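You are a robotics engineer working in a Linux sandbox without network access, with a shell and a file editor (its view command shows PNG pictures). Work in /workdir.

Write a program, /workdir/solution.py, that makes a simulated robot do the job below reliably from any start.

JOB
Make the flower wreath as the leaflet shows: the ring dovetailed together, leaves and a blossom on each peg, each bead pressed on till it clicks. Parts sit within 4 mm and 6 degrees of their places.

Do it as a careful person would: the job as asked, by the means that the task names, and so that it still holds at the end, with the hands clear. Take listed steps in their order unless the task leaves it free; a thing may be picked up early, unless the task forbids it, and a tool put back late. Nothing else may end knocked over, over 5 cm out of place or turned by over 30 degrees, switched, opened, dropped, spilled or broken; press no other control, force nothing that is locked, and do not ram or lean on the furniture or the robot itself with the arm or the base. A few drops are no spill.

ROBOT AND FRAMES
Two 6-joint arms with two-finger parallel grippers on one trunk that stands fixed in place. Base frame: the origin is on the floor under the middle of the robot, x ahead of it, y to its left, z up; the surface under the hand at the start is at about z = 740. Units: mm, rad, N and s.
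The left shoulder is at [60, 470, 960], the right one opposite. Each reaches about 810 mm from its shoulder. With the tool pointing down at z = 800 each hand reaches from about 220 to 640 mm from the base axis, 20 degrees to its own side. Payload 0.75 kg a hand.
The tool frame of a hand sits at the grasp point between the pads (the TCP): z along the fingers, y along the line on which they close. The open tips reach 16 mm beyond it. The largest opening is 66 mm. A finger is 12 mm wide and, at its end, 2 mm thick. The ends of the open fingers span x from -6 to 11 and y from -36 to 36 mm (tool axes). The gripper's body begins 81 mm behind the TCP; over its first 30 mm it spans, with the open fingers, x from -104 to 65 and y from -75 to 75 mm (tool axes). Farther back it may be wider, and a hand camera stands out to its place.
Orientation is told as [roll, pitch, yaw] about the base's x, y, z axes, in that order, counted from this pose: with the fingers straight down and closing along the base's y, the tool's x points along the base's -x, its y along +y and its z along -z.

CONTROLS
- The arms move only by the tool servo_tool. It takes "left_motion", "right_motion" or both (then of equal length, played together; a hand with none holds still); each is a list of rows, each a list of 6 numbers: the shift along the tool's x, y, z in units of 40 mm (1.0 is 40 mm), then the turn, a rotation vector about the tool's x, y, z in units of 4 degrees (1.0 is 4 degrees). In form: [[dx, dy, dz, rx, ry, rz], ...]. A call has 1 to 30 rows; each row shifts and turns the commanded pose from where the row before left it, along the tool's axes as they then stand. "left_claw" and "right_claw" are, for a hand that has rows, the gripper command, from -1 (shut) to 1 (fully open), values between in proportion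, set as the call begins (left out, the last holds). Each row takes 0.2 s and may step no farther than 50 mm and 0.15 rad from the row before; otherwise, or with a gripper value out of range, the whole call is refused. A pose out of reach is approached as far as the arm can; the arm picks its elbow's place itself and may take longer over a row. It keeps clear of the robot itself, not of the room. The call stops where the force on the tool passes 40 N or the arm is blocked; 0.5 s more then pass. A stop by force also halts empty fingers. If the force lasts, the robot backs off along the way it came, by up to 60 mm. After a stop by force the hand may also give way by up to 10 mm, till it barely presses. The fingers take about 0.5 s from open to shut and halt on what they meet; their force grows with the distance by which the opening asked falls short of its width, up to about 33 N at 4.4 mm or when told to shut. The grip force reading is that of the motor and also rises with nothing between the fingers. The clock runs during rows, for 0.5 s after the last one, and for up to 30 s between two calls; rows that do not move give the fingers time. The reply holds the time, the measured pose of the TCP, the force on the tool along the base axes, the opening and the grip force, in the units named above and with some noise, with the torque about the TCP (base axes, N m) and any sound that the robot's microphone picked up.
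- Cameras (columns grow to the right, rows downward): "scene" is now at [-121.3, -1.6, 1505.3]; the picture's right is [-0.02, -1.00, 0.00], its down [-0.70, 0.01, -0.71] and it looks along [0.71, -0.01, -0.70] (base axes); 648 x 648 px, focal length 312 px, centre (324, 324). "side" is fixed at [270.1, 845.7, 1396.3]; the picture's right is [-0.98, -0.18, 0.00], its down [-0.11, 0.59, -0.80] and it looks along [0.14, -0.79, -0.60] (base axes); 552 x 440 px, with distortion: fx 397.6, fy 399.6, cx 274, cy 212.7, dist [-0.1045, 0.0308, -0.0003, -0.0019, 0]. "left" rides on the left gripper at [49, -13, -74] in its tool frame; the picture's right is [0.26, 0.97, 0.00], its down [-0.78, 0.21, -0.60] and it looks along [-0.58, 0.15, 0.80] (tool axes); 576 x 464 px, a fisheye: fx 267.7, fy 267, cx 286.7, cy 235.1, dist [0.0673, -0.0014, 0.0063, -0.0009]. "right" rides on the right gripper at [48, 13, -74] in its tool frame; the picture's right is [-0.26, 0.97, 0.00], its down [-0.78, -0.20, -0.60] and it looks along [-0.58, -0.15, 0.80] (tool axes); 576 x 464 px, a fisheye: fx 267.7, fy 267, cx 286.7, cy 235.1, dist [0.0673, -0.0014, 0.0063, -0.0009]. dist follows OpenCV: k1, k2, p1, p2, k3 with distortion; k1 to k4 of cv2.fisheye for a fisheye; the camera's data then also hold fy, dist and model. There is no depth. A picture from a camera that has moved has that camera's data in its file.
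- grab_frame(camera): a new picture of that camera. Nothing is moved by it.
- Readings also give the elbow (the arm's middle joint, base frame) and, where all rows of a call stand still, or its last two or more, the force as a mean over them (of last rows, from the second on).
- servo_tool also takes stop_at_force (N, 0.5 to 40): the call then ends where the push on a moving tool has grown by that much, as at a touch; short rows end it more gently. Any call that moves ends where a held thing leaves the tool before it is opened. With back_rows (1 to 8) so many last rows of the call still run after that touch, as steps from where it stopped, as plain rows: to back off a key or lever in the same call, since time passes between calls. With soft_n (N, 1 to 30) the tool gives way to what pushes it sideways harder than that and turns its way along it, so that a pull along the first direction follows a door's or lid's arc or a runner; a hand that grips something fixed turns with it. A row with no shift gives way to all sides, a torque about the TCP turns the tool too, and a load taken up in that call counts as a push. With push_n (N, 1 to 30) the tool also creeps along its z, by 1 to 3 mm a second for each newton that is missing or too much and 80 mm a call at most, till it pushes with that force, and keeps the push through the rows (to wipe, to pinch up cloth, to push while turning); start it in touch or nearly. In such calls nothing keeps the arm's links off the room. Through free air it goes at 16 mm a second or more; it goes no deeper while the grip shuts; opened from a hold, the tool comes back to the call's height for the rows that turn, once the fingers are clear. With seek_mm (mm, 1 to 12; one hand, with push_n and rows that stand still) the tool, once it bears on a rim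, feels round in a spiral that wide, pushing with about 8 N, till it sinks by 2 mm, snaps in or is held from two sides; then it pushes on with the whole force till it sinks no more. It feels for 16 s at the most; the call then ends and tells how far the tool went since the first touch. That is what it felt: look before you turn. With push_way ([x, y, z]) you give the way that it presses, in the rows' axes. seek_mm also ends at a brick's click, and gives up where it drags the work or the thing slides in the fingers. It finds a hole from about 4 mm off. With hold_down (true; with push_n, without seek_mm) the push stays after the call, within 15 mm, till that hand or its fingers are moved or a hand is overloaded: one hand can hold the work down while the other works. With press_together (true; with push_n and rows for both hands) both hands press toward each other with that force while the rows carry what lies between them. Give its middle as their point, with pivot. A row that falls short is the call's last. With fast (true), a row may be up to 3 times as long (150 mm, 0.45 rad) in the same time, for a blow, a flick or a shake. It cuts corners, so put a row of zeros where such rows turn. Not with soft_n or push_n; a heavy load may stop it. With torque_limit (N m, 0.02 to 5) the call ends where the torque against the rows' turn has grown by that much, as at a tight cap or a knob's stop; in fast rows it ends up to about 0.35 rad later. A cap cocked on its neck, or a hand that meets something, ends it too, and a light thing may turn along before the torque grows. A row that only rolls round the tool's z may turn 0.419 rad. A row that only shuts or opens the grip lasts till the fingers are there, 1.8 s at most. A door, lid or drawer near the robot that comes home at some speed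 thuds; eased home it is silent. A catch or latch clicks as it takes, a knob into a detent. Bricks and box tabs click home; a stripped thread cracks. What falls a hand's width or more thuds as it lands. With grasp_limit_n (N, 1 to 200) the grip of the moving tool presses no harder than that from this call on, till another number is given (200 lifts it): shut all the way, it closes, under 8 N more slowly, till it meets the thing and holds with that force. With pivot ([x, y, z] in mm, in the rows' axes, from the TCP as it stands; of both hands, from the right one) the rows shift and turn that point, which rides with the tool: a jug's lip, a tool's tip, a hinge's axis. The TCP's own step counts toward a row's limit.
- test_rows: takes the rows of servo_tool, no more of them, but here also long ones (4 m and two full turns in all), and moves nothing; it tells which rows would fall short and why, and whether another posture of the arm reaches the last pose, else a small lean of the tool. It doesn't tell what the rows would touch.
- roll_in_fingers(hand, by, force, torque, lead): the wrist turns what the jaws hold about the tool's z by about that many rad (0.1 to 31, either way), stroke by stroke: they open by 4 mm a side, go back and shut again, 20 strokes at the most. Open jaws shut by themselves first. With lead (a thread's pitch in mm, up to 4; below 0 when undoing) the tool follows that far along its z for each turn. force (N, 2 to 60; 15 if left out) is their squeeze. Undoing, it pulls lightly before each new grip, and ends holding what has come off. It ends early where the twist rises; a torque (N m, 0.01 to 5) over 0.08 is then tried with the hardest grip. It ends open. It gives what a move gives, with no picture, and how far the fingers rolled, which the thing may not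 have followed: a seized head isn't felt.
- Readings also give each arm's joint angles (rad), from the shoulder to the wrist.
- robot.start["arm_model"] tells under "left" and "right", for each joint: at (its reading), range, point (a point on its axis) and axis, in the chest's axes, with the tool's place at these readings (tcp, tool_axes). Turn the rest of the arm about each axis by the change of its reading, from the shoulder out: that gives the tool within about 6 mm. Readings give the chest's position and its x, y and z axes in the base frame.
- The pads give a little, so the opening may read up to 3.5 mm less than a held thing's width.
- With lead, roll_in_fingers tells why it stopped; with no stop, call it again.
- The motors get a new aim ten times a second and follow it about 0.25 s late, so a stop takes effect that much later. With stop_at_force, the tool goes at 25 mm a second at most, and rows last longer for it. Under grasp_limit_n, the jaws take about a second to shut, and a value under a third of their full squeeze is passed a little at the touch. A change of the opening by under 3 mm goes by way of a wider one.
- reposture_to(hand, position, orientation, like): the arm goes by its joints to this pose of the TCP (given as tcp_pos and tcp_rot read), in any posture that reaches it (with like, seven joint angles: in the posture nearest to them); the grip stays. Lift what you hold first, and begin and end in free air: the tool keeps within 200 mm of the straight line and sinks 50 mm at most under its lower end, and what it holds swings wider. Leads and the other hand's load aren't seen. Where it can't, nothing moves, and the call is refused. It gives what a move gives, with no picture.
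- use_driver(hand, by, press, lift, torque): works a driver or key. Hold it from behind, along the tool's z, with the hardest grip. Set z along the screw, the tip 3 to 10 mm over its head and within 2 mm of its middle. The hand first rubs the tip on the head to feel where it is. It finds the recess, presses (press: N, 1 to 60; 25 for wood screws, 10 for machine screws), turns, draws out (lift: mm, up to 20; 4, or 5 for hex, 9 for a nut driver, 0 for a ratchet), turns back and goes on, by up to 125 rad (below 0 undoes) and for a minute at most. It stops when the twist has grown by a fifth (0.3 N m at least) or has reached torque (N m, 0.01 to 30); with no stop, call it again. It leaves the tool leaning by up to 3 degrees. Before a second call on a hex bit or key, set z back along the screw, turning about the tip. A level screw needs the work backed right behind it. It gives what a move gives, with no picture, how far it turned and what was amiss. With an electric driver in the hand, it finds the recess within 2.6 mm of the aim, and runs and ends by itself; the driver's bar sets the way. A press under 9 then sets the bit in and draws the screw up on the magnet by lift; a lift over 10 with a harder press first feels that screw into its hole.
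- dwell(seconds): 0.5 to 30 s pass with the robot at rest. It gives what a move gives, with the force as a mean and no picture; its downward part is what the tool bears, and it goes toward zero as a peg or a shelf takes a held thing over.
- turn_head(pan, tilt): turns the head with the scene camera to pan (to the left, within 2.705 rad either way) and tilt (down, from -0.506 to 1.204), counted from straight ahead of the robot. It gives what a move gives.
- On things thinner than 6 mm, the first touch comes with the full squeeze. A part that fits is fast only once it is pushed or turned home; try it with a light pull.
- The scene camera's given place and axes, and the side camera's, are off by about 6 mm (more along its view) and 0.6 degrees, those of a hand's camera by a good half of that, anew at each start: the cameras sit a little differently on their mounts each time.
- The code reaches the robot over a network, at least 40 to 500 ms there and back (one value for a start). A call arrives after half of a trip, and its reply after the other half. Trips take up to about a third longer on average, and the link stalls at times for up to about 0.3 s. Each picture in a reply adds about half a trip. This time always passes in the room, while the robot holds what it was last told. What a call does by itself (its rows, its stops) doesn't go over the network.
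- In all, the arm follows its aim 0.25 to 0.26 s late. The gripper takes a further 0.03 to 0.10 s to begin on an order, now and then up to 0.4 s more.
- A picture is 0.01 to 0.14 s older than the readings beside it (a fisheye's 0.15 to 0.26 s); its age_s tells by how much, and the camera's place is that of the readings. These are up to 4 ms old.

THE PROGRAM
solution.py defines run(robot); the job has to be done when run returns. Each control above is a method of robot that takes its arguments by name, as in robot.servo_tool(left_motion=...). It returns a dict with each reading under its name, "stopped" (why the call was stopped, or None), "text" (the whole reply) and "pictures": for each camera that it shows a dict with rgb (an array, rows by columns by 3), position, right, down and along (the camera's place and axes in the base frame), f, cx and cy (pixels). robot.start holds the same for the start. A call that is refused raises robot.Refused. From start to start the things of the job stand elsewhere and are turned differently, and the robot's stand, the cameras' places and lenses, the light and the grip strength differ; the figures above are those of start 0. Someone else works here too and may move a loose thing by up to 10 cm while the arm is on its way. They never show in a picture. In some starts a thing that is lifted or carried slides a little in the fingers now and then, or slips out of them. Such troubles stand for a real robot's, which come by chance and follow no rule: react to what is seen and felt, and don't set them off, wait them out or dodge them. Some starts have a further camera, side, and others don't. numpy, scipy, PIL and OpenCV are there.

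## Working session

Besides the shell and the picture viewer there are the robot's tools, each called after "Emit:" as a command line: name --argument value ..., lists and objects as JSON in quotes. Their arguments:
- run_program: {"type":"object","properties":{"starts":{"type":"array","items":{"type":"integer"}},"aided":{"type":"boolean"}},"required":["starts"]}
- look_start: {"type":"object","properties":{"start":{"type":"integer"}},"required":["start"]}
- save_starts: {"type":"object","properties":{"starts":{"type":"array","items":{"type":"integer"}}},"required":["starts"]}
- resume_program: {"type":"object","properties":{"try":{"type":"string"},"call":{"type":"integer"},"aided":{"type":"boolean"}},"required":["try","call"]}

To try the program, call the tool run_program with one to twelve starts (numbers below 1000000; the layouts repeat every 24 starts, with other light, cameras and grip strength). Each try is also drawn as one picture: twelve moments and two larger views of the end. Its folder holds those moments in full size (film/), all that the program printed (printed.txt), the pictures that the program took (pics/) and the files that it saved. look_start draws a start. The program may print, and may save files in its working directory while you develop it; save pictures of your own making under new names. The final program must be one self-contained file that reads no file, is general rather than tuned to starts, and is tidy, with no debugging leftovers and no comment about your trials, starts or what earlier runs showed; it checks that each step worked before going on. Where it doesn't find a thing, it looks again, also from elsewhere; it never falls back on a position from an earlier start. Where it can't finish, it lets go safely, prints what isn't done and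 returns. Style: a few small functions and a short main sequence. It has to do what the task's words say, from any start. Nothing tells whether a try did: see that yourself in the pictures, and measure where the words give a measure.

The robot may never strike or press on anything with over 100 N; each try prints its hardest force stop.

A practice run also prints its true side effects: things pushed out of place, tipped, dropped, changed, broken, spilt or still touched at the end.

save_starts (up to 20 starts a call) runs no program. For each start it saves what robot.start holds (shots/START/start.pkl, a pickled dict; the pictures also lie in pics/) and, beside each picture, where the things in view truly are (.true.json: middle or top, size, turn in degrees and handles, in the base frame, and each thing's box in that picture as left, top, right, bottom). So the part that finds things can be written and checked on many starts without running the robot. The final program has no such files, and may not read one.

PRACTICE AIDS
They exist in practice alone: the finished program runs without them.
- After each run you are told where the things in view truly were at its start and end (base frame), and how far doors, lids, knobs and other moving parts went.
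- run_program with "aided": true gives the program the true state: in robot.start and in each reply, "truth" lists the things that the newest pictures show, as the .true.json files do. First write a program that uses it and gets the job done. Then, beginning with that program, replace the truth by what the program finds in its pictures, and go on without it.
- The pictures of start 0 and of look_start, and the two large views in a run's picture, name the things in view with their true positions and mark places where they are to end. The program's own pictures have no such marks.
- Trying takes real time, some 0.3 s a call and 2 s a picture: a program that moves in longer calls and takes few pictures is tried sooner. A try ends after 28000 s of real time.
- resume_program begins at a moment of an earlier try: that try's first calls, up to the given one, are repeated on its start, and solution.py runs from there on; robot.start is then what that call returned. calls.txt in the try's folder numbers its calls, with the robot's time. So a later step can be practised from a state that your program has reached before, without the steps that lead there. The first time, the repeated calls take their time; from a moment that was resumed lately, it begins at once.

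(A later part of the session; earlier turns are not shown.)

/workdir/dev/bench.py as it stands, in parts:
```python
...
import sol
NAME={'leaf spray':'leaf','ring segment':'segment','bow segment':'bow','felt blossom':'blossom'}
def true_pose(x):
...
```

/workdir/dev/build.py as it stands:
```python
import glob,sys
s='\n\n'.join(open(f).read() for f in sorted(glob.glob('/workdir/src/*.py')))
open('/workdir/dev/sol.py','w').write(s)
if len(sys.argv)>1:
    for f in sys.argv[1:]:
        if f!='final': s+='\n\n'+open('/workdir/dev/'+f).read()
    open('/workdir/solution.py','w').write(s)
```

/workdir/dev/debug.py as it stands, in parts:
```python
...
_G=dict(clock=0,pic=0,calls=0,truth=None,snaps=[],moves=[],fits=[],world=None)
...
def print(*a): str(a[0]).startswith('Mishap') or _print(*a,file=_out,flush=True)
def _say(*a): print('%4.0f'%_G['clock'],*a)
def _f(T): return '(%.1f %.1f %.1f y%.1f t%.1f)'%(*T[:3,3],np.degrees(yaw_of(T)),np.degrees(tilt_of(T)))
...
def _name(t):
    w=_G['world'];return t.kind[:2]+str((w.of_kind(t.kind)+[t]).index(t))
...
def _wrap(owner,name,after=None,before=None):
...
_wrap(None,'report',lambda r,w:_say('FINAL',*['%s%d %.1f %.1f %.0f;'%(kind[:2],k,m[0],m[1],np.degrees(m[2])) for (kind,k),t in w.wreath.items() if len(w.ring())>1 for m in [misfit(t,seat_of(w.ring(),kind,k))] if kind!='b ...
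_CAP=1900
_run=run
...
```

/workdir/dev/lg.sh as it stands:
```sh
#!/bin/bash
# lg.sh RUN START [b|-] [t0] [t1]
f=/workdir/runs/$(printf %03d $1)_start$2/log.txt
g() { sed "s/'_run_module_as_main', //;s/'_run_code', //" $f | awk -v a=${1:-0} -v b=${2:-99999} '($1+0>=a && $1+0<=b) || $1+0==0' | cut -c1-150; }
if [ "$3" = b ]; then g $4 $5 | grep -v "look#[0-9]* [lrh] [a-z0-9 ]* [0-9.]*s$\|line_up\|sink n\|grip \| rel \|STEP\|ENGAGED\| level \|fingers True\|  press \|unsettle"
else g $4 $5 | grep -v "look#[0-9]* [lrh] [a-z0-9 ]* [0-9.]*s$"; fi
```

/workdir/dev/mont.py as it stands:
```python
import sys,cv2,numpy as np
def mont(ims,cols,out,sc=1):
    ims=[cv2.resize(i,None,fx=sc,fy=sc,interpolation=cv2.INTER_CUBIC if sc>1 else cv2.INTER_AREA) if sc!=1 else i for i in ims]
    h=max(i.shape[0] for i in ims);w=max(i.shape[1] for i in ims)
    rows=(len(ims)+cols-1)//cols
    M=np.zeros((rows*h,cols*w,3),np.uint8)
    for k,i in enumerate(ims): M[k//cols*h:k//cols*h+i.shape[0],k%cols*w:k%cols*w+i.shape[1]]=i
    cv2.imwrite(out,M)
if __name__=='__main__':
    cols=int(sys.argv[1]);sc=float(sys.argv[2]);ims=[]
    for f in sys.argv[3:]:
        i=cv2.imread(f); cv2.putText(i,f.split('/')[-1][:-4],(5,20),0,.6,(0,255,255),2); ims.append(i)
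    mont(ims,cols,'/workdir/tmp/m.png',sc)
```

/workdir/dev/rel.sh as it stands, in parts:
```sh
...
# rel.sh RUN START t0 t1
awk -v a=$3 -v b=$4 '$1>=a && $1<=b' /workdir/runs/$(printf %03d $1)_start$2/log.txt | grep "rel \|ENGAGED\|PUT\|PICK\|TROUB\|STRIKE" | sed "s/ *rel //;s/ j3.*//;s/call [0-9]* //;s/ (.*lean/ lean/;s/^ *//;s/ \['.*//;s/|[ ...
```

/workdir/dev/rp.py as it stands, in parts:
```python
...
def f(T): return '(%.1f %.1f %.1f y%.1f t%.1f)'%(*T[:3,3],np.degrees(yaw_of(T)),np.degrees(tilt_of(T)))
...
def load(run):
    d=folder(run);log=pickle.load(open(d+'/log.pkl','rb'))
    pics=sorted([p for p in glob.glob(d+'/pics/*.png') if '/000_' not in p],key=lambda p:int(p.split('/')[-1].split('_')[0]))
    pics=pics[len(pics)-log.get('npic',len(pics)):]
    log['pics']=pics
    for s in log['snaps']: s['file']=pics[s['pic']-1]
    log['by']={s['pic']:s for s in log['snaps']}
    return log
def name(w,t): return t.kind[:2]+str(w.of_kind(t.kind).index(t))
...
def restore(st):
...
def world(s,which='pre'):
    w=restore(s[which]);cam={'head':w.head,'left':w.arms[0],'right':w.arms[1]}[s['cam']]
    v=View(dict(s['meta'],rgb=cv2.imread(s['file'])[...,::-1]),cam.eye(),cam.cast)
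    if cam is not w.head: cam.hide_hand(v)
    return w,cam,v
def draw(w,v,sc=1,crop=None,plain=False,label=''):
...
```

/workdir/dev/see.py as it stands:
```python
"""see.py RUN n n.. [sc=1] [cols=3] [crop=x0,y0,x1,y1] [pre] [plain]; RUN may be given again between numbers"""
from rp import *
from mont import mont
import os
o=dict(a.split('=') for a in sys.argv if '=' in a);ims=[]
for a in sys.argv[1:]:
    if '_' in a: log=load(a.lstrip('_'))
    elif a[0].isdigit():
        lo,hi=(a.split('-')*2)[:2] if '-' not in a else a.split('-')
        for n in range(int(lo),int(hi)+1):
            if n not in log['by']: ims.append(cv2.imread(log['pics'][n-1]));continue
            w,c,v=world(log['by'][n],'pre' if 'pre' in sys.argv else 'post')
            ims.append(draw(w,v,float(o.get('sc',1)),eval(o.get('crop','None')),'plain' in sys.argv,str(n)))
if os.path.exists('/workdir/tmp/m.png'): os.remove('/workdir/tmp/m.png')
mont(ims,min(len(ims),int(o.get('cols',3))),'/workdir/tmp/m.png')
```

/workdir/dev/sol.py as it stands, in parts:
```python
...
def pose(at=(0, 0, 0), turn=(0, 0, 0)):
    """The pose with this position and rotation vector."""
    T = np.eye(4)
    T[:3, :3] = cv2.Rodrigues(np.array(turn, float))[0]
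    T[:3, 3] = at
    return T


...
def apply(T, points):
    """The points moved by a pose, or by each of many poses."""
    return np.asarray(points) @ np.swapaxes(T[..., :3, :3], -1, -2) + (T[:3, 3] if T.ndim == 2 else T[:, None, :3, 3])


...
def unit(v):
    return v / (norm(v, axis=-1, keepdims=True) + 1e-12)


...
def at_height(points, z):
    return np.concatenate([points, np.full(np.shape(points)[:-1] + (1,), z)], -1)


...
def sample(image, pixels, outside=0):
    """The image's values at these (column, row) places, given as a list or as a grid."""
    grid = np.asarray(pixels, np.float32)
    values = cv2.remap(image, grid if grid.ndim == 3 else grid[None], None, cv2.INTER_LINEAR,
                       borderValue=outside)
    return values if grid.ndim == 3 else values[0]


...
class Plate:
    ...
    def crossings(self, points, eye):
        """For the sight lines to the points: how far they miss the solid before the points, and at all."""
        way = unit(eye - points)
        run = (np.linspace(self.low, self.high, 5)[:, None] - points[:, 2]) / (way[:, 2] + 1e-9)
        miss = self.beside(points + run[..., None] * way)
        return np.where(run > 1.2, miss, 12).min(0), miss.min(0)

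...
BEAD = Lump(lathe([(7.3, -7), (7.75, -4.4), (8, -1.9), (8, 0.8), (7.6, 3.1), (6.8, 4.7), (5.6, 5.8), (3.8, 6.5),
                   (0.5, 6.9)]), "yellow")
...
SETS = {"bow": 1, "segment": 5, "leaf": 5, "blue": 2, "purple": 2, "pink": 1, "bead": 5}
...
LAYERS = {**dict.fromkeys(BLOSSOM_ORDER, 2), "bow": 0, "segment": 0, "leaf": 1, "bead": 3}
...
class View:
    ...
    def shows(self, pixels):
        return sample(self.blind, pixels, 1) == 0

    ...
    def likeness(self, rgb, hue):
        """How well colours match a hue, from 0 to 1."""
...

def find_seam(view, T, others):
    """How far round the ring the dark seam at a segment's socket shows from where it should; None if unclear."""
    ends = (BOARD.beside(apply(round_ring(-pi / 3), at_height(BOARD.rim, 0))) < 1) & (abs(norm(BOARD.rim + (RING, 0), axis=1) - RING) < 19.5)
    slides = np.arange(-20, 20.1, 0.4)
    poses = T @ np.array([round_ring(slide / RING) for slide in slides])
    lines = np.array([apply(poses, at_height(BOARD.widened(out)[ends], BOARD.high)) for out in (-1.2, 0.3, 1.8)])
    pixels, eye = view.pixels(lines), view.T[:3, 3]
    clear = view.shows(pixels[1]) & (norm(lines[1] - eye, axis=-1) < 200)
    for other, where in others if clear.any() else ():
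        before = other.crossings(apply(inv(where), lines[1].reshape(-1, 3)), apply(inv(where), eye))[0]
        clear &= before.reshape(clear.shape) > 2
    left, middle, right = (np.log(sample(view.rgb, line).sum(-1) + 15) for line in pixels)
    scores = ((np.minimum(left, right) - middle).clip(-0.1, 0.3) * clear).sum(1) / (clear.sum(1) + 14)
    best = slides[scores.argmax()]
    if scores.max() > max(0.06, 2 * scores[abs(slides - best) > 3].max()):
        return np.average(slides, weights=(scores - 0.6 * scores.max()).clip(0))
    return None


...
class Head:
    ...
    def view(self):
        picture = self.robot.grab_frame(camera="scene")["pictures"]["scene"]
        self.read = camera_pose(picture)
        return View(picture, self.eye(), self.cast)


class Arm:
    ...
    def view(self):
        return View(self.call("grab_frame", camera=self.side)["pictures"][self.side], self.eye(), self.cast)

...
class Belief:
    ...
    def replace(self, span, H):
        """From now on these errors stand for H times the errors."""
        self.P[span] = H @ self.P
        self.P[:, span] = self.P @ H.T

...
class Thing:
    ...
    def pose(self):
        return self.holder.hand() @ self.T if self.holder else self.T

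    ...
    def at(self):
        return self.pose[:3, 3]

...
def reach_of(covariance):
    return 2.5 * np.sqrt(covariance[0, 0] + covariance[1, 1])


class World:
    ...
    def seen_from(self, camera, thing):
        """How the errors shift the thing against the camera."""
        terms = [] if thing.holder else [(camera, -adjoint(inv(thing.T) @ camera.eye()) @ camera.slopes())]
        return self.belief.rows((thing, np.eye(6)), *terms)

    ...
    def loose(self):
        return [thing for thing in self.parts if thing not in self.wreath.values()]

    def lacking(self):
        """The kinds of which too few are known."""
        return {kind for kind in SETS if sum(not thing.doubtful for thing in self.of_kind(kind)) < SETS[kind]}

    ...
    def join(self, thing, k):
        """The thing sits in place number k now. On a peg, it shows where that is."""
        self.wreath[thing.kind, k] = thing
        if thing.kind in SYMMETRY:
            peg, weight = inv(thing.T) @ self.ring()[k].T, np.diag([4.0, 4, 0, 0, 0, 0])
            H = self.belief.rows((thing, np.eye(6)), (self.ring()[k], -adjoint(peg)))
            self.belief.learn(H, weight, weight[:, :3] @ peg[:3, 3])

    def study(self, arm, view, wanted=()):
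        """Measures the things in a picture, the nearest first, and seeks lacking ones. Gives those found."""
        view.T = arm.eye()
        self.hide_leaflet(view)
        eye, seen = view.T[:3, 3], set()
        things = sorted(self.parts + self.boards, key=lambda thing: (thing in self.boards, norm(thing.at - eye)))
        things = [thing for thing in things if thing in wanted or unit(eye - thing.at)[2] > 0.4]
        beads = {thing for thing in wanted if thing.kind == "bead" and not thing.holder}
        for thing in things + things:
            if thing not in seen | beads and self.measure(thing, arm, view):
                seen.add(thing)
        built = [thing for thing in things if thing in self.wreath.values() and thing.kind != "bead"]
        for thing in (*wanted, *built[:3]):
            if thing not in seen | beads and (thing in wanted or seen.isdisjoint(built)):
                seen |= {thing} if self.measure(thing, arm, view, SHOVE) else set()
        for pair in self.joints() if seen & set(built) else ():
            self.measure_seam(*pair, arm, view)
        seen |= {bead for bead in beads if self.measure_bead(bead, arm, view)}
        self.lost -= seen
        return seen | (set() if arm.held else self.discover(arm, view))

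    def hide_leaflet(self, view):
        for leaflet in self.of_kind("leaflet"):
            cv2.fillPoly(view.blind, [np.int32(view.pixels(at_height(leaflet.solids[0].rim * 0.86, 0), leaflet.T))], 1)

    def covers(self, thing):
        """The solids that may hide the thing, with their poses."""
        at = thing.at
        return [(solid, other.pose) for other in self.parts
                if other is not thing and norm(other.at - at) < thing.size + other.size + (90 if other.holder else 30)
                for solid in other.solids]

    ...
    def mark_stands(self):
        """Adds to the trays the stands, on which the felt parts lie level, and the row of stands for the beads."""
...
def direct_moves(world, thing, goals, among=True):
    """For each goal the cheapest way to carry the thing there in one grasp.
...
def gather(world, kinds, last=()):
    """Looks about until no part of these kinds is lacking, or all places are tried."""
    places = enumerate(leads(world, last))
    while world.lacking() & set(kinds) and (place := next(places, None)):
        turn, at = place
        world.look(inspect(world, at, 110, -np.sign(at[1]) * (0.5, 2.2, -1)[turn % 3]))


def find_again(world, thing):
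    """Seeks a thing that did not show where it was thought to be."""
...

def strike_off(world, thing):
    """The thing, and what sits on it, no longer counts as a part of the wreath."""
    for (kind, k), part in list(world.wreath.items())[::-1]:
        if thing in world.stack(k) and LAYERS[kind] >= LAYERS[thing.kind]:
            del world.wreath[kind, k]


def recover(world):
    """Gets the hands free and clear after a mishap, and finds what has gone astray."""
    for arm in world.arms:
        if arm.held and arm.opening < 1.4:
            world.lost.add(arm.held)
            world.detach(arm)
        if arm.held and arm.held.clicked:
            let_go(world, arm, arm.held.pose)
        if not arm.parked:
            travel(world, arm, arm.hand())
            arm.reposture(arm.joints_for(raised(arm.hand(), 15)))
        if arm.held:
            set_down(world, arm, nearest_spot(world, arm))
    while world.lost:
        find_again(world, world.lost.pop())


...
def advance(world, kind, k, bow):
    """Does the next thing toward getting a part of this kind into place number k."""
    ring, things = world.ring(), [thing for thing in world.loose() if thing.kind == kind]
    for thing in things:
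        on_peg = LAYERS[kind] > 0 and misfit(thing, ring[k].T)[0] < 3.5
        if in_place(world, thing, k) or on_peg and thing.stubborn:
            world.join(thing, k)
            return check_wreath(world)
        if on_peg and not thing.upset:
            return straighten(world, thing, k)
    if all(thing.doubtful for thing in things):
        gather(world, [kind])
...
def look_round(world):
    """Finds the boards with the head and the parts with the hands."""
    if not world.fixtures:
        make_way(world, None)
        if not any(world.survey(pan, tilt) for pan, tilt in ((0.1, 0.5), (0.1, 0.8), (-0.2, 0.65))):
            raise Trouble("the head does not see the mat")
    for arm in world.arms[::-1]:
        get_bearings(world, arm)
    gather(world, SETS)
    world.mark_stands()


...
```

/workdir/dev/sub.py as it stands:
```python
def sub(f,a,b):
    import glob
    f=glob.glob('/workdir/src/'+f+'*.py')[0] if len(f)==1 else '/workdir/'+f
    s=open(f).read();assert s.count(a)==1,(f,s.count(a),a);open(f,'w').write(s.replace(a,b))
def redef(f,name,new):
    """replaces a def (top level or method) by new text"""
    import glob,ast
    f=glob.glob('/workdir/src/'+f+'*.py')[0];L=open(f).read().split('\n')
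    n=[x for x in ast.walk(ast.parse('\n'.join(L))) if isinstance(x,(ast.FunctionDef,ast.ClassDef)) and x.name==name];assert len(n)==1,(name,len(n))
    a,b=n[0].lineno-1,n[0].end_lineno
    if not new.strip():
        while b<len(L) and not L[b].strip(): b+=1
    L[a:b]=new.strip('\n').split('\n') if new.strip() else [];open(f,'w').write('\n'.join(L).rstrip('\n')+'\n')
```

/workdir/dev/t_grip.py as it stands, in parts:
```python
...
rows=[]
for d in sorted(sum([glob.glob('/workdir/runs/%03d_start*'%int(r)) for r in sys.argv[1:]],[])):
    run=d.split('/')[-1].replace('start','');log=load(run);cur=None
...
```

```bash
cd /workdir; for s in 1 8 14; do echo == $s; grep "grip 0\|TIPPED\|TROUBLE\|heard\|Error" runs/023_start$s/log.txt | sed 's/at \[.*\] to/to/;s/call [0-9]* //' | cut -c1-170; done
```

```text
== 1
 145  grip 0.0 -> 49.9
 166 TIPPED pi0 (602.8 -374.6 752.9 y28.5 t0.3) True [([607.0, -371.0, 753.0], 180)]
 184  grip 0.0 -> 39.1
 203 TIPPED pi0 (396.7 -30.3 743.5 y15.5 t0.2) False [([397.0, -30.0, 746.0], 0)]
 237  grip 0.0 -> 38.4
 258 TIPPED pi0 (480.5 347.7 753.7 y51.9 t1.5) True [([481.0, 350.0, 753.0], 180)]
 281  grip 0.0 -> 39.3
 302 TIPPED pi0 (478.6 322.7 750.5 y55.5 t0.3) False [([477.0, 326.0, 753.0], 0)]
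 325  grip 0.0 -> 38.1
 347 TIPPED pi0 (502.0 325.3 753.6 y49.0 t0.5) True [([502.0, 329.0, 753.0], 180)]
 365  grip 0.0 -> 39.0
 386 TIPPED pi0 (477.7 323.8 750.8 y61.6 t0.4) False [([474.0, 329.0, 753.0], 0)]
 409  grip 0.0 -> 37.2
 426 TIPPED pi0 (489.3 352.8 753.2 y49.9 t0.2) True [([484.0, 354.0, 753.0], 180)]
 446  grip 0.0 -> 39.0
 468 TIPPED pi0 (478.2 323.4 750.8 y51.2 t0.2) False [([478.0, 326.0, 753.0], 0)]
== 8
 158  grip 0.0 -> 50.2
 171 TEXT heard: thud, thud, thud
 177 TROUBLE the pink does not show where it was ['_flip', 'handle', 'tip_over', 'expect', 'miss']
IndexError: list index out of range
== 14
 157  grip 0.0 -> 45.5
 177 TIPPED pi0 (466.0 108.1 753.7 y37.2 t0.4) True [([462.0, 105.0, 753.0], 180)]
 206  grip 0.0 -> 39.0
 227 TIPPED pi0 (479.5 128.2 751.1 y45.4 t0.5) False [([478.0, 124.0, 753.0], 0)]
 246  grip 0.0 -> 37.4
 268 TIPPED pi0 (485.0 235.9 753.0 y43.8 t2.4) True [([482.0, 233.0, 753.0], 180)]
 286  grip 0.0 -> 39.1
 304 TIPPED pi0 (483.5 237.6 750.8 y45.3 t1.5) False [([479.0, 233.0, 753.0], 0)]
 322  grip 0.0 -> 37.7
 343 TIPPED pi0 (549.5 304.6 754.0 y47.7 t1.5) True [([549.0, 298.0, 753.0], 180)]
 363  grip 0.0 -> 38.9
 382 TIPPED pi0 (459.0 167.1 750.5 y9.2 t0.2) False [([456.0, 164.0, 753.0], 0)]
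 400  grip 0.0 -> 38.1
 419 TIPPED pi0 (460.9 -17.9 746.4 y47.9 t0.4) True [([455.0, -21.0, 746.0], 180)]
 431  grip 0.0 -> 39.2
 450 TIPPED pi0 (460.2 -16.6 743.7 y51.4 t0.4) False [([453.0, -20.0, 746.0], 0)]
```

```bash
cd /workdir && dev/lg.sh 23 8 - 130 185; sed -n 48,62p runs/023_start8/calls.txt | cut -c1-200; dev/lg.sh 22 8 - 130 180; ls runs/023_start8/film
```

```text
   0 fingers False [0.0 1.3 -4.8|-0.1 0.1 -0.1]
   0 fingers False [0.5 -1.5 -8.5|0.1 -0.1 -0.0]
 135 gathered, lacking set()
 135 PICK call 47 pi0 right cost 3.5 w50 (531.7 -401.5 760.1 y1.2 t0.0) lean 37 at [ 2.5 -2.4  0.2] to (392.0 150.0 798.0 y-65.7 t110.0)
 154  line_up n 2 off 0.15 1.9 [0. 0.]
 156  sink n 2 off 0.66 -0.9
 158  grip 0.0 -> 50.2
 171 TEXT heard: thud, thud, thud
 171  grip 66.0 -> 66.0
 177  look#18 r be4 le4 ma0 se0 se1 se4 tr0 MISS pi0 0.2s
 177 TROUBLE the pink does not show where it was ['_flip', 'handle', 'tip_over', 'expect', 'miss']
 180 GATHER {'pink'}
Traceback (most recent call last):
  File "solution.py", line 2114, in run
    try: _run(_Robot(robot))
         ~~~~^^^^^^^^^^^^^^^
  File "solution.py", line 2023, in run
    build(world)
    ~~~~~^^^^^^^
  File "solution.py", line 2133, in build
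    for kind in ['pink']*8: attempt(_flip,world,kind)
                            ~~~~~~~^^^^^^^^^^^^^^^^^^
  File "solution.py", line 1906, in attempt
    recover(world) if turn else action(world, *arguments)
                                ~~~~~~^^^^^^^^^^^^^^^^^^^
  File "solution.py", line 2123, in _flip
    t=sorted(world.of_kind(kind),key=lambda t:not t.face_down)[0]
      ~~~~~~~~~~~~~~~~~~~~~~~~~~~~~~~~~~~~~~~~~~~~~~~~~~~~~~~~^^^
IndexError: list index out of range

48 142.4 s servo_tool
49 143.2 s reposture_to
50 144.0 s servo_tool
51 149.1 s servo_tool
52 149.2 s grab_frame
53 150.7 s servo_tool
54 150.8 s grab_frame
55 151.8 s servo_tool
56 152.8 s servo_tool
57 153.8 s servo_tool
58 154.9 s servo_tool
59 156.1 s servo_tool
60 157.5 s servo_tool
61 158.9 s servo_tool
62 165.5 s servo_tool
   0 fingers False [0.0 1.3 -4.8|-0.1 0.1 -0.1]
   0 fingers False [0.5 -1.5 -8.5|0.1 -0.1 -0.0]
 132 gathered, lacking set()
 132 PICK call 47 pi0 right cost 1.6 w50 (532.1 -401.9 760.1 y1.1 t0.0) lean 37 at [2.5 2.4 0.2] to (524.0 -92.0 791.0 y-180.0 t110.0)
 150  line_up n 2 off 1.11 2.2 [0. 0.]
 153  sink n 2 off 1.00 0.5
 154  grip 0.0 -> 49.7
 167  grip 66.0 -> 66.0
 176  look#18 r bo0 le0 ma0 se0 MISS pi0 0.2s
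 176 TROUBLE the pink does not show where it was ['_flip', 'handle', 'tip_over', 'expect', 'miss']
 179 GATHER {'pink'}
 180 NEW pi0(532.1 -3.8 743.5 y54.1 t0.3)
 180 gathered, lacking set()
 180 PICK call 73 pi0 right cost 4.1 w50 (532.1 -3.8 743.5 y54.1 t0.3) lean 37 at [-0.6 -3.4  3. ] to (524.0 -92.0 791.0 y2.0 t110.0)
00_0s.png
01_14s.png
02_44s.png
03_71s.png
04_104s.png
05_127s.png
06_159s.png
07_187s.png
08_233s.png
09_280s.png
10_352s.png
11_405s.png
```

View /workdir/runs/023_start8/film.png

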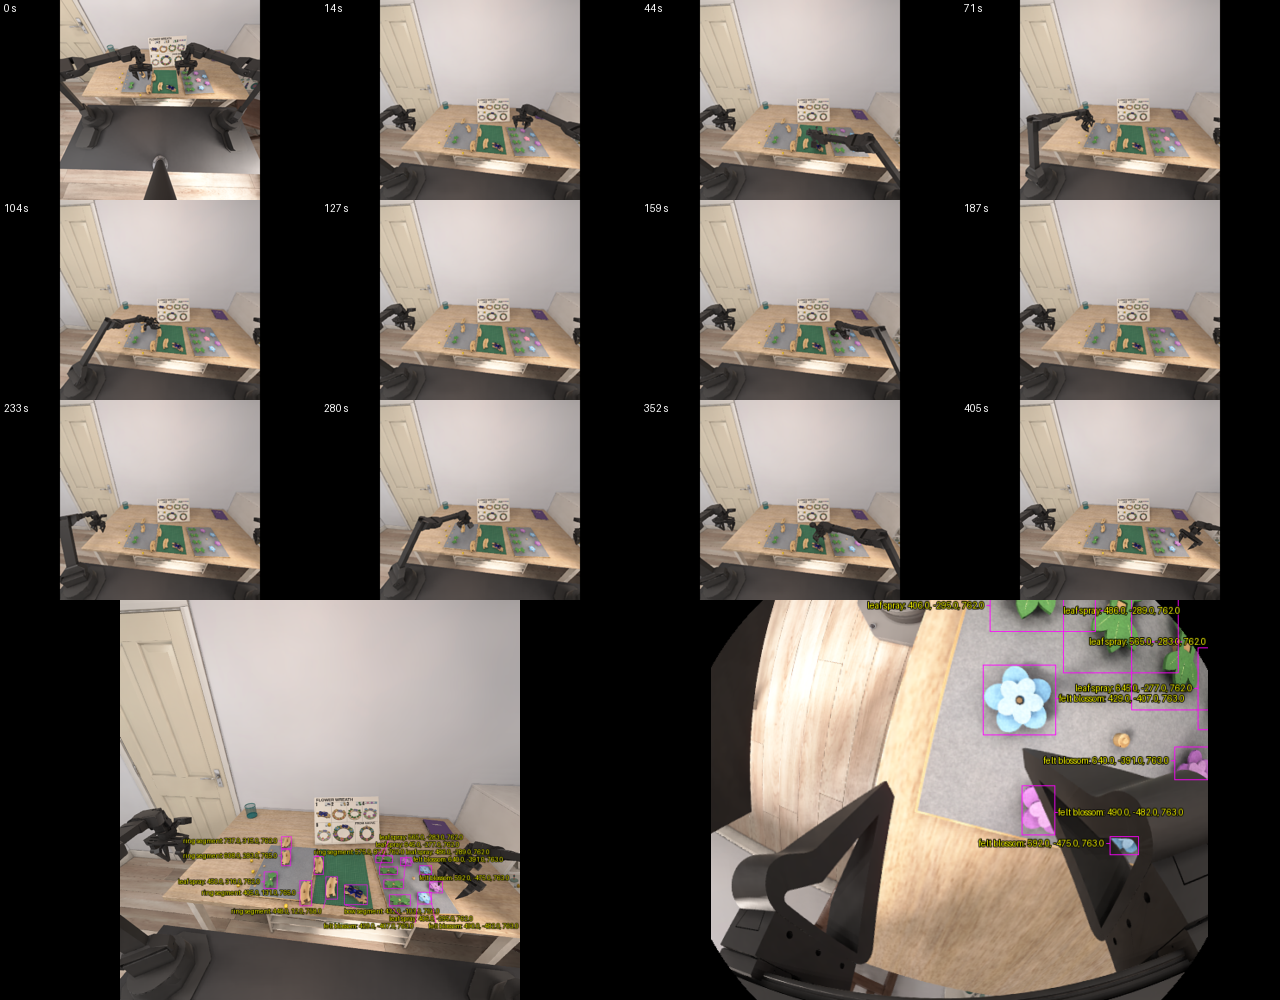

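```bash
cd /workdir && cat > dev/t_x.py <<'EOF'
from rp import *
log=load('23_8');s=log['by'][18];w,c,v=world(s)
for t in w.boards+w.parts:
    if norm(t.at[:2]-(392,150))<200: print(name(w,t),f(t.T))
print([(t['centre'],t['tilt'],t['yaw']) for t in s['truth'] if 'ring' in t['name']])
EOF
python3 dev/t_x.py; python3 dev/see.py 23_8 18 22_8 18 cols=2
```

```text
tr0 (535.1 258.3 740.0 y0.0 t0.2)
pi0 (409.9 155.8 750.0 y0.0 t0.0)
se0 (445.3 15.3 742.0 y84.6 t0.2)
se1 (577.9 83.2 746.0 y-82.0 t9.2)
le4 (450.2 314.9 760.0 y-0.2 t0.0)
be4 (336.5 207.0 746.2 y0.0 t0.1)
[([575.0, 87.0, 762.0], 9, -172.0), ([448.0, 12.0, 758.0], 0, -5.0), ([737.0, 315.0, 762.0], 6, -176.0), ([405.0, 131.0, 765.0], 0, 6.0), ([608.0, 283.0, 765.0], 0, -164.0)]
```

View /workdir/tmp/m.png

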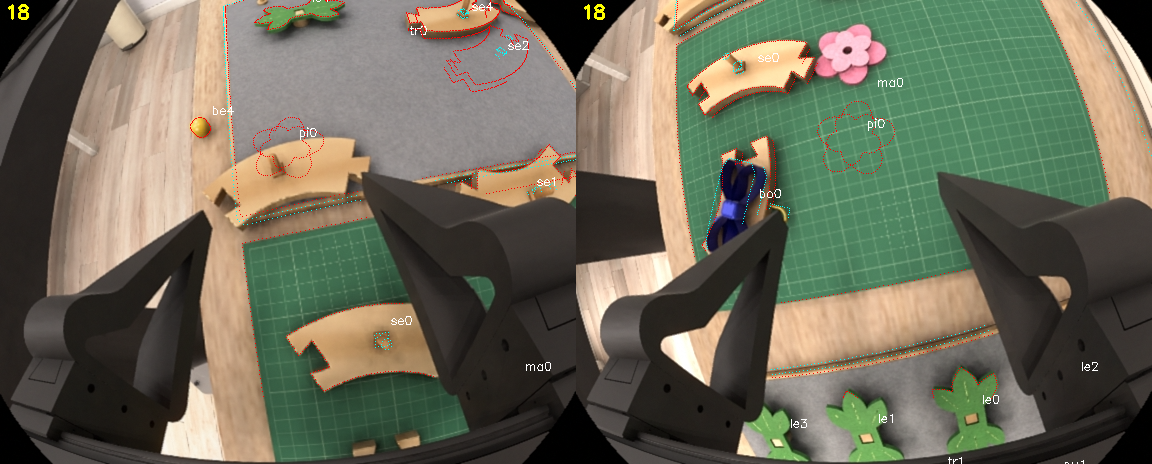

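```bash
cd /workdir && cat > dev/e1.py <<'EOF'
from sub import *
sub('e','''        self.lost -= seen
''','''        self.lost = (self.lost | {thing for thing in self.loose() if self.is_gone(thing, arm, view)}) - seen
''')
sub('e','''    def hide_leaflet(self, view):''','''    def is_gone(self, thing, arm, view):
        """Whether the picture plainly shows something else where the thing should lie."""
        solid, eye, H = thing.solids[0], view.T[:3, 3], self.seen_from(arm, thing)
        if thing.holder or unit(eye - thing.at)[2] < 0.5 or reach_of(H @ self.belief.P @ H.T) > thing.size / 4:
            return False
        points = apply(thing.T, at_height(solid.rim * 0.6, solid.high * (solid is not BEAD)))
        pixels = view.pixels(points)
        clear = view.shows(pixels) & in_sight(points, eye, self.covers(thing))
        return (clear & (view.likeness(sample(view.rgb, pixels), solid.hue) < 0.25)).mean() > 0.6

    def hide_leaflet(self, view):''')
sub('c','''    for other, where in others if clear.any() else ():
        before = other.crossings(apply(inv(where), lines[1].reshape(-1, 3)), apply(inv(where), eye))[0]
        clear &= before.reshape(clear.shape) > 2
''','''    clear &= in_sight(lines[1].reshape(-1, 3), eye, others if clear.any() else ()).reshape(clear.shape)
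''')
sub('c','''def find_seam(view, T, others):''','''def in_sight(points, eye, others):
    """Which of the points none of the other solids hides."""
    misses = [other.crossings(apply(inv(where), points), apply(inv(where), eye))[0] for other, where in others]
    return (np.reshape(misses, (-1, len(points))) > 2).all(0)


def find_seam(view, T, others):''')
sub('h','''    while world.lost:
        find_again(world, world.lost.pop())
''','''    find_lost(world)
''')
sub('h','''def strike_off(world, thing):''','''def find_lost(world):
    for thing in list(world.lost):
        if thing in world.lost and thing in world.parts:
            find_again(world, thing)
        world.lost.discard(thing)


def strike_off(world, thing):''')
sub('h','''    gather(world, SETS)
''','''    find_lost(world)
    gather(world, SETS)
''')
sub('h','''into place number k."""
    ring, things''','''into place number k."""
    find_lost(world)
    ring, things''')
EOF
python3 dev/e1.py; python3 dev/build.py; cat > dev/t_gone.py <<'EOF'
from rp import *
for d in sorted(sum([glob.glob('/workdir/runs/%03d_start*'%int(r)) for r in sys.argv[1:]],[])):
    run=d.split('/')[-1].replace('start','');log=load(run);out={}
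    for s in log['snaps']:
        w,c,v=world(s,'post');w.hide_leaflet(v)
        for t in w.loose():
            if name(w,t) not in s['seen'] and w.is_gone(t,c,v):
                key={'segment':'ring seg','bow':'bow seg','leaf':'leaf sp','bead':'xx'}.get(t.kind,'bloss')
                dist=min([norm(t.at[:2]-a['centre'][:2]) for a in s['truth'] if key in a['name']],default=-1)
                out.setdefault(name(w,t),[]).append('%d%s:%.0f'%(s['pic'],'w'*(name(w,t) in s['wanted']),dist))
    print(run,{k:' '.join(v[:4])+' n%d'%len(v) for k,v in out.items()})
EOF
(python3 dev/t_gone.py 20 23 > tmp/g1.txt &) ; python3 dev/t_gone.py 21 22; sleep 5; cat tmp/g1.txt
```

```text
Traceback (most recent call last):
  File "/workdir/dev/t_gone.py", line 7, in <module>
    if name(w,t) not in s['seen'] and w.is_gone(t,c,v):
                                      ~~~~~~~~~^^^^^^^
  File "/workdir/dev/sol.py", line 1088, in is_gone
    solid, eye, H = thing.solids[0], view.T[:3, 3], self.seen_from(arm, thing)
                                                    ~~~~~~~~~~~~~~^^^^^^^^^^^^
  File "/workdir/dev/sol.py", line 918, in seen_from
    return self.belief.rows((thing, np.eye(6)), *terms)
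           ~~~~~~~~~~~~~~~~^^^^^^^^^^^^^^^^^^^^^^^^^^^^
  File "/workdir/dev/sol.py", line 829, in rows
    H[:, node.span] += slopes
    ~^^^^^^^^^^^^^^
IndexError: index 84 is out of bounds for axis 1 with size 0
Traceback (most recent call last):
  File "/workdir/dev/t_gone.py", line 7, in <module>
    if name(w,t) not in s['seen'] and w.is_gone(t,c,v):
                                      ~~~~~~~~~^^^^^^^
  File "/workdir/dev/sol.py", line 1088, in is_gone
    solid, eye, H = thing.solids[0], view.T[:3, 3], self.seen_from(arm, thing)
                                                    ~~~~~~~~~~~~~~^^^^^^^^^^^^
  File "/workdir/dev/sol.py", line 918, in seen_from
    return self.belief.rows((thing, np.eye(6)), *terms)
           ~~~~~~~~~~~~~~~~^^^^^^^^^^^^^^^^^^^^^^^^^^^^
  File "/workdir/dev/sol.py", line 829, in rows
    H[:, node.span] += slopes
    ~^^^^^^^^^^^^^^
IndexError: index 84 is out of bounds for axis 1 with size 0
```

```bash
cd /workdir && cat > dev/t_gone.py <<'EOF'
from rp import *
for d in sorted(sum([glob.glob('/workdir/runs/%03d_start*'%int(r)) for r in sys.argv[1:]],[])):
    run=d.split('/')[-1].replace('start','');log=load(run);out={}
    for s in log['snaps']:
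        w,c,v=world(s,'post');w.hide_leaflet(v);w.belief.P=np.zeros((s['post']['n'],)*2)
        if not any(name(w,t) not in s['seen'] and w.is_gone(t,c,v) for t in w.loose()): continue
        w,c,v=world(s);w.study(c,v,[thing(w,a) for a in s['wanted']])
        for t in w.lost:
            key={'segment':'ring seg','bow':'bow seg','leaf':'leaf sp','bead':'xx'}.get(t.kind,'bloss')
            dist=min([norm(t.at[:2]-a['centre'][:2]) for a in s['truth'] if key in a['name']],default=-1)
            out.setdefault(name(w,t),[]).append('%d%s:%.0f'%(s['pic'],'w'*(name(w,t) in s['wanted']),dist))
    print(run,{k:' '.join(v[:4])+' n%d'%len(v) for k,v in out.items()},flush=True)
EOF
export OMP_NUM_THREADS=1; python3 dev/t_gone.py 20 23 > tmp/g1.txt & python3 dev/t_gone.py 21 22; wait; cat tmp/g1.txt
```

```text
021_12 {}
021_13 {}
021_14 {}
021_15 {}
021_16 {}
021_17 {'bo0': '7:55 8:59 17:61 18:61 n5'}
021_18 {}
021_19 {}
021_20 {}
021_21 {'be0': '72:-1 107:-1 110:-1 136:-1 n7'}
021_22 {}
021_23 {}
022_1 {}
022_14 {}
022_4 {}
022_8 {'se2': '11:83 15:83 20:85 n3'}
020_0 {}
020_1 {}
020_10 {}
020_11 {}
020_2 {}
020_3 {}
020_4 {}
020_5 {}
020_6 {}
020_7 {'se0': '13:72 16:72 18:72 19:72 n6'}
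020_8 {}
020_9 {'se1': '125:72 n1', 'le2': '145:73 146:73 147:73 148w:73 n4'}
023_1 {}
023_14 {'be1': '27:-1 28:-1 29:-1 30:-1 n7'}
023_8 {'se2': '11:69 15:69 18:69 29:69 n7'}
```

```bash
cd /workdir && cat > dev/t_x.py <<'EOF'
from rp import *
from mont import mont
ims=[]
for run,n,nm in (('21_21',72,'be0'),('21_21',107,'be0'),('23_14',27,'be1'),('23_14',28,'be1')):
    log=load(run);w,c,v=world(log['by'][n],'post');t=thing(w,nm);p=v.pixels(t.at[None])[0].astype(int).clip(50,(526,414));print(f(t.T))
    ims.append(draw(w,v,2.5,(p[0]-50,p[1]-50,p[0]+50,p[1]+50)))
mont(ims,4,'/workdir/tmp/m.png')
EOF
python3 dev/t_x.py
```

```text
(458.1 284.7 757.4 y0.1 t0.2)
(458.2 285.9 757.3 y0.2 t0.2)
(472.3 270.9 757.4 y-0.0 t0.2)
(472.4 270.5 757.4 y-0.0 t0.2)
```

View /workdir/tmp/m.png

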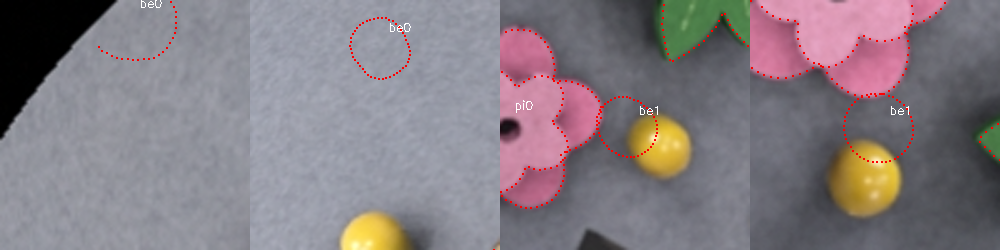

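```bash
cd /workdir && python3 - <<'EOF'
import sys;sys.path.insert(0,'dev')
from sub import *
sub('dev/debug.py','_CAP=1900','''_wrap(None,'find_again',None,lambda w,t:_say('SEEK',_name(t),_f(t.T)))
_wrap(None,'tip_over',lambda r,w,a,g:_say('TIPPED',_name(_G['go']),_f(_G['go'].T),_G['go'].face_down),lambda w,a,g:_G.update(go=a.held))
_CAP=2100''')
EOF
python3 dev/build.py debug.py && timeout 550 python3 dev/fake.py 2 | tail -5; grep "TROUBLE\|Error\|END\|SEEK" log.txt | cut -c1-200 | head
```

```text
1301 TROUBLE no hand can get at a bead ['build', 'advance', 'lay_down', 'handle', 'grasp']
1305 TROUBLE no hand can get at a bead ['build', 'advance', 'lay_down', 'handle', 'grasp']
1308 TROUBLE no hand can get at a bead ['build', 'advance', 'lay_down', 'handle', 'grasp']
1312 TROUBLE no hand can get at a bead ['build', 'advance', 'lay_down', 'handle', 'grasp']
1534 TROUBLE no hand can get at a bead ['build', 'advance', 'lay_down', 'handle', 'grasp']
1538 TROUBLE no hand can get at a bead ['build', 'advance', 'lay_down', 'handle', 'grasp']
1759 TROUBLE no hand can get at a bead ['build', 'advance', 'lay_down', 'handle', 'grasp']
1763 TROUBLE no hand can get at a bead ['build', 'advance', 'lay_down', 'handle', 'grasp']
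1985 TROUBLE no hand can get at a bead ['build', 'advance', 'lay_down', 'handle', 'grasp']
1985 END calls 1089 pics 270 cpu 55
```

```bash
cd /workdir && cat dev/fake.py | head -70; awk '$1>1270 && $1<1312' log.txt | cut -c1-170
```

```text
# dry run with a perfect arm and no pictures: finds coding errors and plan failures
import sys,pickle,numpy as np
G={};exec(compile(open('/workdir/solution.py').read(),'/workdir/solution.py','exec'),G)
from kin import *
o=pickle.load(open(f'/workdir/runs/008_start{sys.argv[1]}/log.pkl','rb'))
class R:
    class Refused(Exception): pass
    def __init__(s): s.start=o[0];s.T={h:readT(o[0],h) for h in SH};s.w={h:66 for h in SH};s.t=0
    def reply(s):
        d=dict(stopped=None,text='clock'+'\nheard: snap'*(G['_G'].get('press') is not None),clock=s.t)
        for h in SH:
            q=ik(h,s.T[h]);lo,hi=G['friction'](q);s.q=getattr(s,'q',{});s.q[h]=np.clip(s.q.get(h,q),q-hi,q-lo);T=fk(h,s.q[h])
            d[h+'_tcp_pos']=T[:3,3];d[h+'_tcp_rot']=Rot.from_matrix(T[:3,:3]@R0).as_euler('xyz');d[h+'_gripper_width']=s.w[h];d[h+'_ft_force']=[0,0,0]
        return d
    def turn_head(s,**k): return s.reply()
    def dwell(s,**k): return s.reply()
    def reposture_to(s,hand,position,orientation,like): s.T[hand]=T_(Rof(orientation),position);s.t+=1;return s.reply()
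    def servo_tool(s,**k):
        for h in SH:
            for r in k.get(h+'_motion',[]):
                r=np.array(r);assert np.linalg.norm(r[:3])*40<50 and np.radians(np.linalg.norm(r[3:])*4)<.15,r
                s.T[h]=s.T[h]@T_(Rot.from_rotvec(np.radians(4*r[3:])).as_matrix(),40*r[:3]);s.t+=.2
            if h+'_claw' in k: s.w[h]=33*(1+k[h+'_claw']) or W[0]-2
        s.t+=.7;return s.reply()
    def grab_frame(s,camera):
        if camera=='scene': return o[8]
        p=dict(o[0]['pictures'][camera]);C=readT(s.reply(),camera)@np.linalg.inv(readT(o[0],camera))@G['camera_pose'](p)
        p.update(position=C[:3,3],right=C[:3,0],down=C[:3,1],along=C[:3,2]);return dict(pictures={camera:p},text='')
W=[0]
G['World'].study=lambda w,c,v,wanted=():set(w.parts)
def _anchor(w,arm):
    if not w.parts:
        v=w.head.view();w.hide_leaflet(v)
        for kind,n in G['SETS'].items():
            for sc,T in G['search'](v,kind,*G['PARTS_AREA'],G['RESTING'][kind],n):
                t=w.enter(kind,T,w.head)
                if t.kind not in G['SYMMETRY']: t.T[2,3]=w.ground(t.at[None])[0]-t.solids[0].low
    return True
G['World'].anchor=_anchor
G['_wrap'](None,'grasp',None,lambda w,m:W.__setitem__(0,m.width))
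import os;os.chdir('/workdir/tmp');G['run'](R())
1273  line_up n 1 off 0.07 2.4 [0. 0.]
1274  sink n 1 off 0.25 -0.1
1276  grip 0.0 -> 14.0
1287  line_up n 2 off 0.17 1.2 [0. 0.]
1289  sink n 1 off 0.09 -0.1
1289    rel [-0.0 0.1 5.4|0.0 -0.0 -0.0] j3 1.34
1289  ENGAGED
1290  sink n 1 off 0.19 0.1
1290 PRESS call 835 (404.1 24.8 770.1 y60.1 t0.0)
1292 TEXT heard: snap
1292   press [-2.5  2.5 -7. ] [-0.6 -0.5 -0.2] F [0, 0, 0] w 14
1293 TEXT heard: snap
1293   press [-2.5  2.5 -7. ] [-0.6 -0.5 -0.2] F [0, 0, 0] w 14
1293 PRESSED True (401.6 27.3 763.1 y60.1 t0.8)
1294  grip 26.0 -> 26.0
1297 PUT be4 (401.6 27.3 763.1 y60.1 t0.8) 4[0.8 3.2 -6.9|0.8 -0.2 -0.0]
1297 STEP bead 5
1301 PICK call 843 be2 left cost inf w16 (672.6 431.6 746.9 y-0.0 t0.0) lean -42 at [ 0.   0.  -0.8] to (348.0 -312.0 757.0 y0.0 t0.0)
1301 TROUBLE no hand can get at a bead ['build', 'advance', 'lay_down', 'handle', 'grasp']
1305 PICK call 846 be2 left cost inf w16 (672.6 431.6 746.9 y-0.0 t0.0) lean -42 at [ 0.   0.  -0.8] to (348.0 -312.0 757.0 y0.0 t0.0)
1305 TROUBLE no hand can get at a bead ['build', 'advance', 'lay_down', 'handle', 'grasp']
1308 PICK call 849 be2 left cost inf w16 (672.6 431.6 746.9 y-0.0 t0.0) lean -42 at [ 0.   0.  -0.8] to (348.0 -312.0 757.0 y0.0 t0.0)
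1308 TROUBLE no hand can get at a bead ['build', 'advance', 'lay_down', 'handle', 'grasp']
```

```bash
cd /workdir && cat > dev/t_reach.py <<'EOF'
from rp import *
for d in sorted(sum([glob.glob('/workdir/runs/%03d_start*'%int(r)) for r in sys.argv[1:]],[])):
    run=d.split('/')[-1].replace('start','');log=load(run)
    s=[s for s in log['snaps'] if len(s['post']['extra']['wreath'])<=5][-1];w=restore(s['pre']);w.mark_stands();out=[]
    for t in w.loose():
        if t.holder or LAYERS[t.kind]==0: continue
        c=direct_moves(w,t,[pose((480,250*np.sign(t.at[1]),800))@pose(-t.at)@t.T],False)[0].cost
        if c>6: out.append('%s%s %.1f'%(name(w,t),f(t.T),c))
    print(run,w.lacking(),*out)
EOF
python3 dev/t_reach.py 20 21
```

```text
020_0 set()
020_1 set()
020_10 set()
020_11 set()
020_2 set()
020_3 set()
020_4 set()
020_5 set()
020_6 set()
020_7 set()
020_8 set()
020_9 set()
021_12 set()
021_13 {'segment'}
021_14 set()
021_15 set()
021_16 set()
021_17 set()
021_18 set() le3(663.1 -278.3 760.0 y86.3 t0.0) 6.4
021_19 set()
021_20 set()
021_21 set()
021_22 {'segment'}
021_23 set()
```

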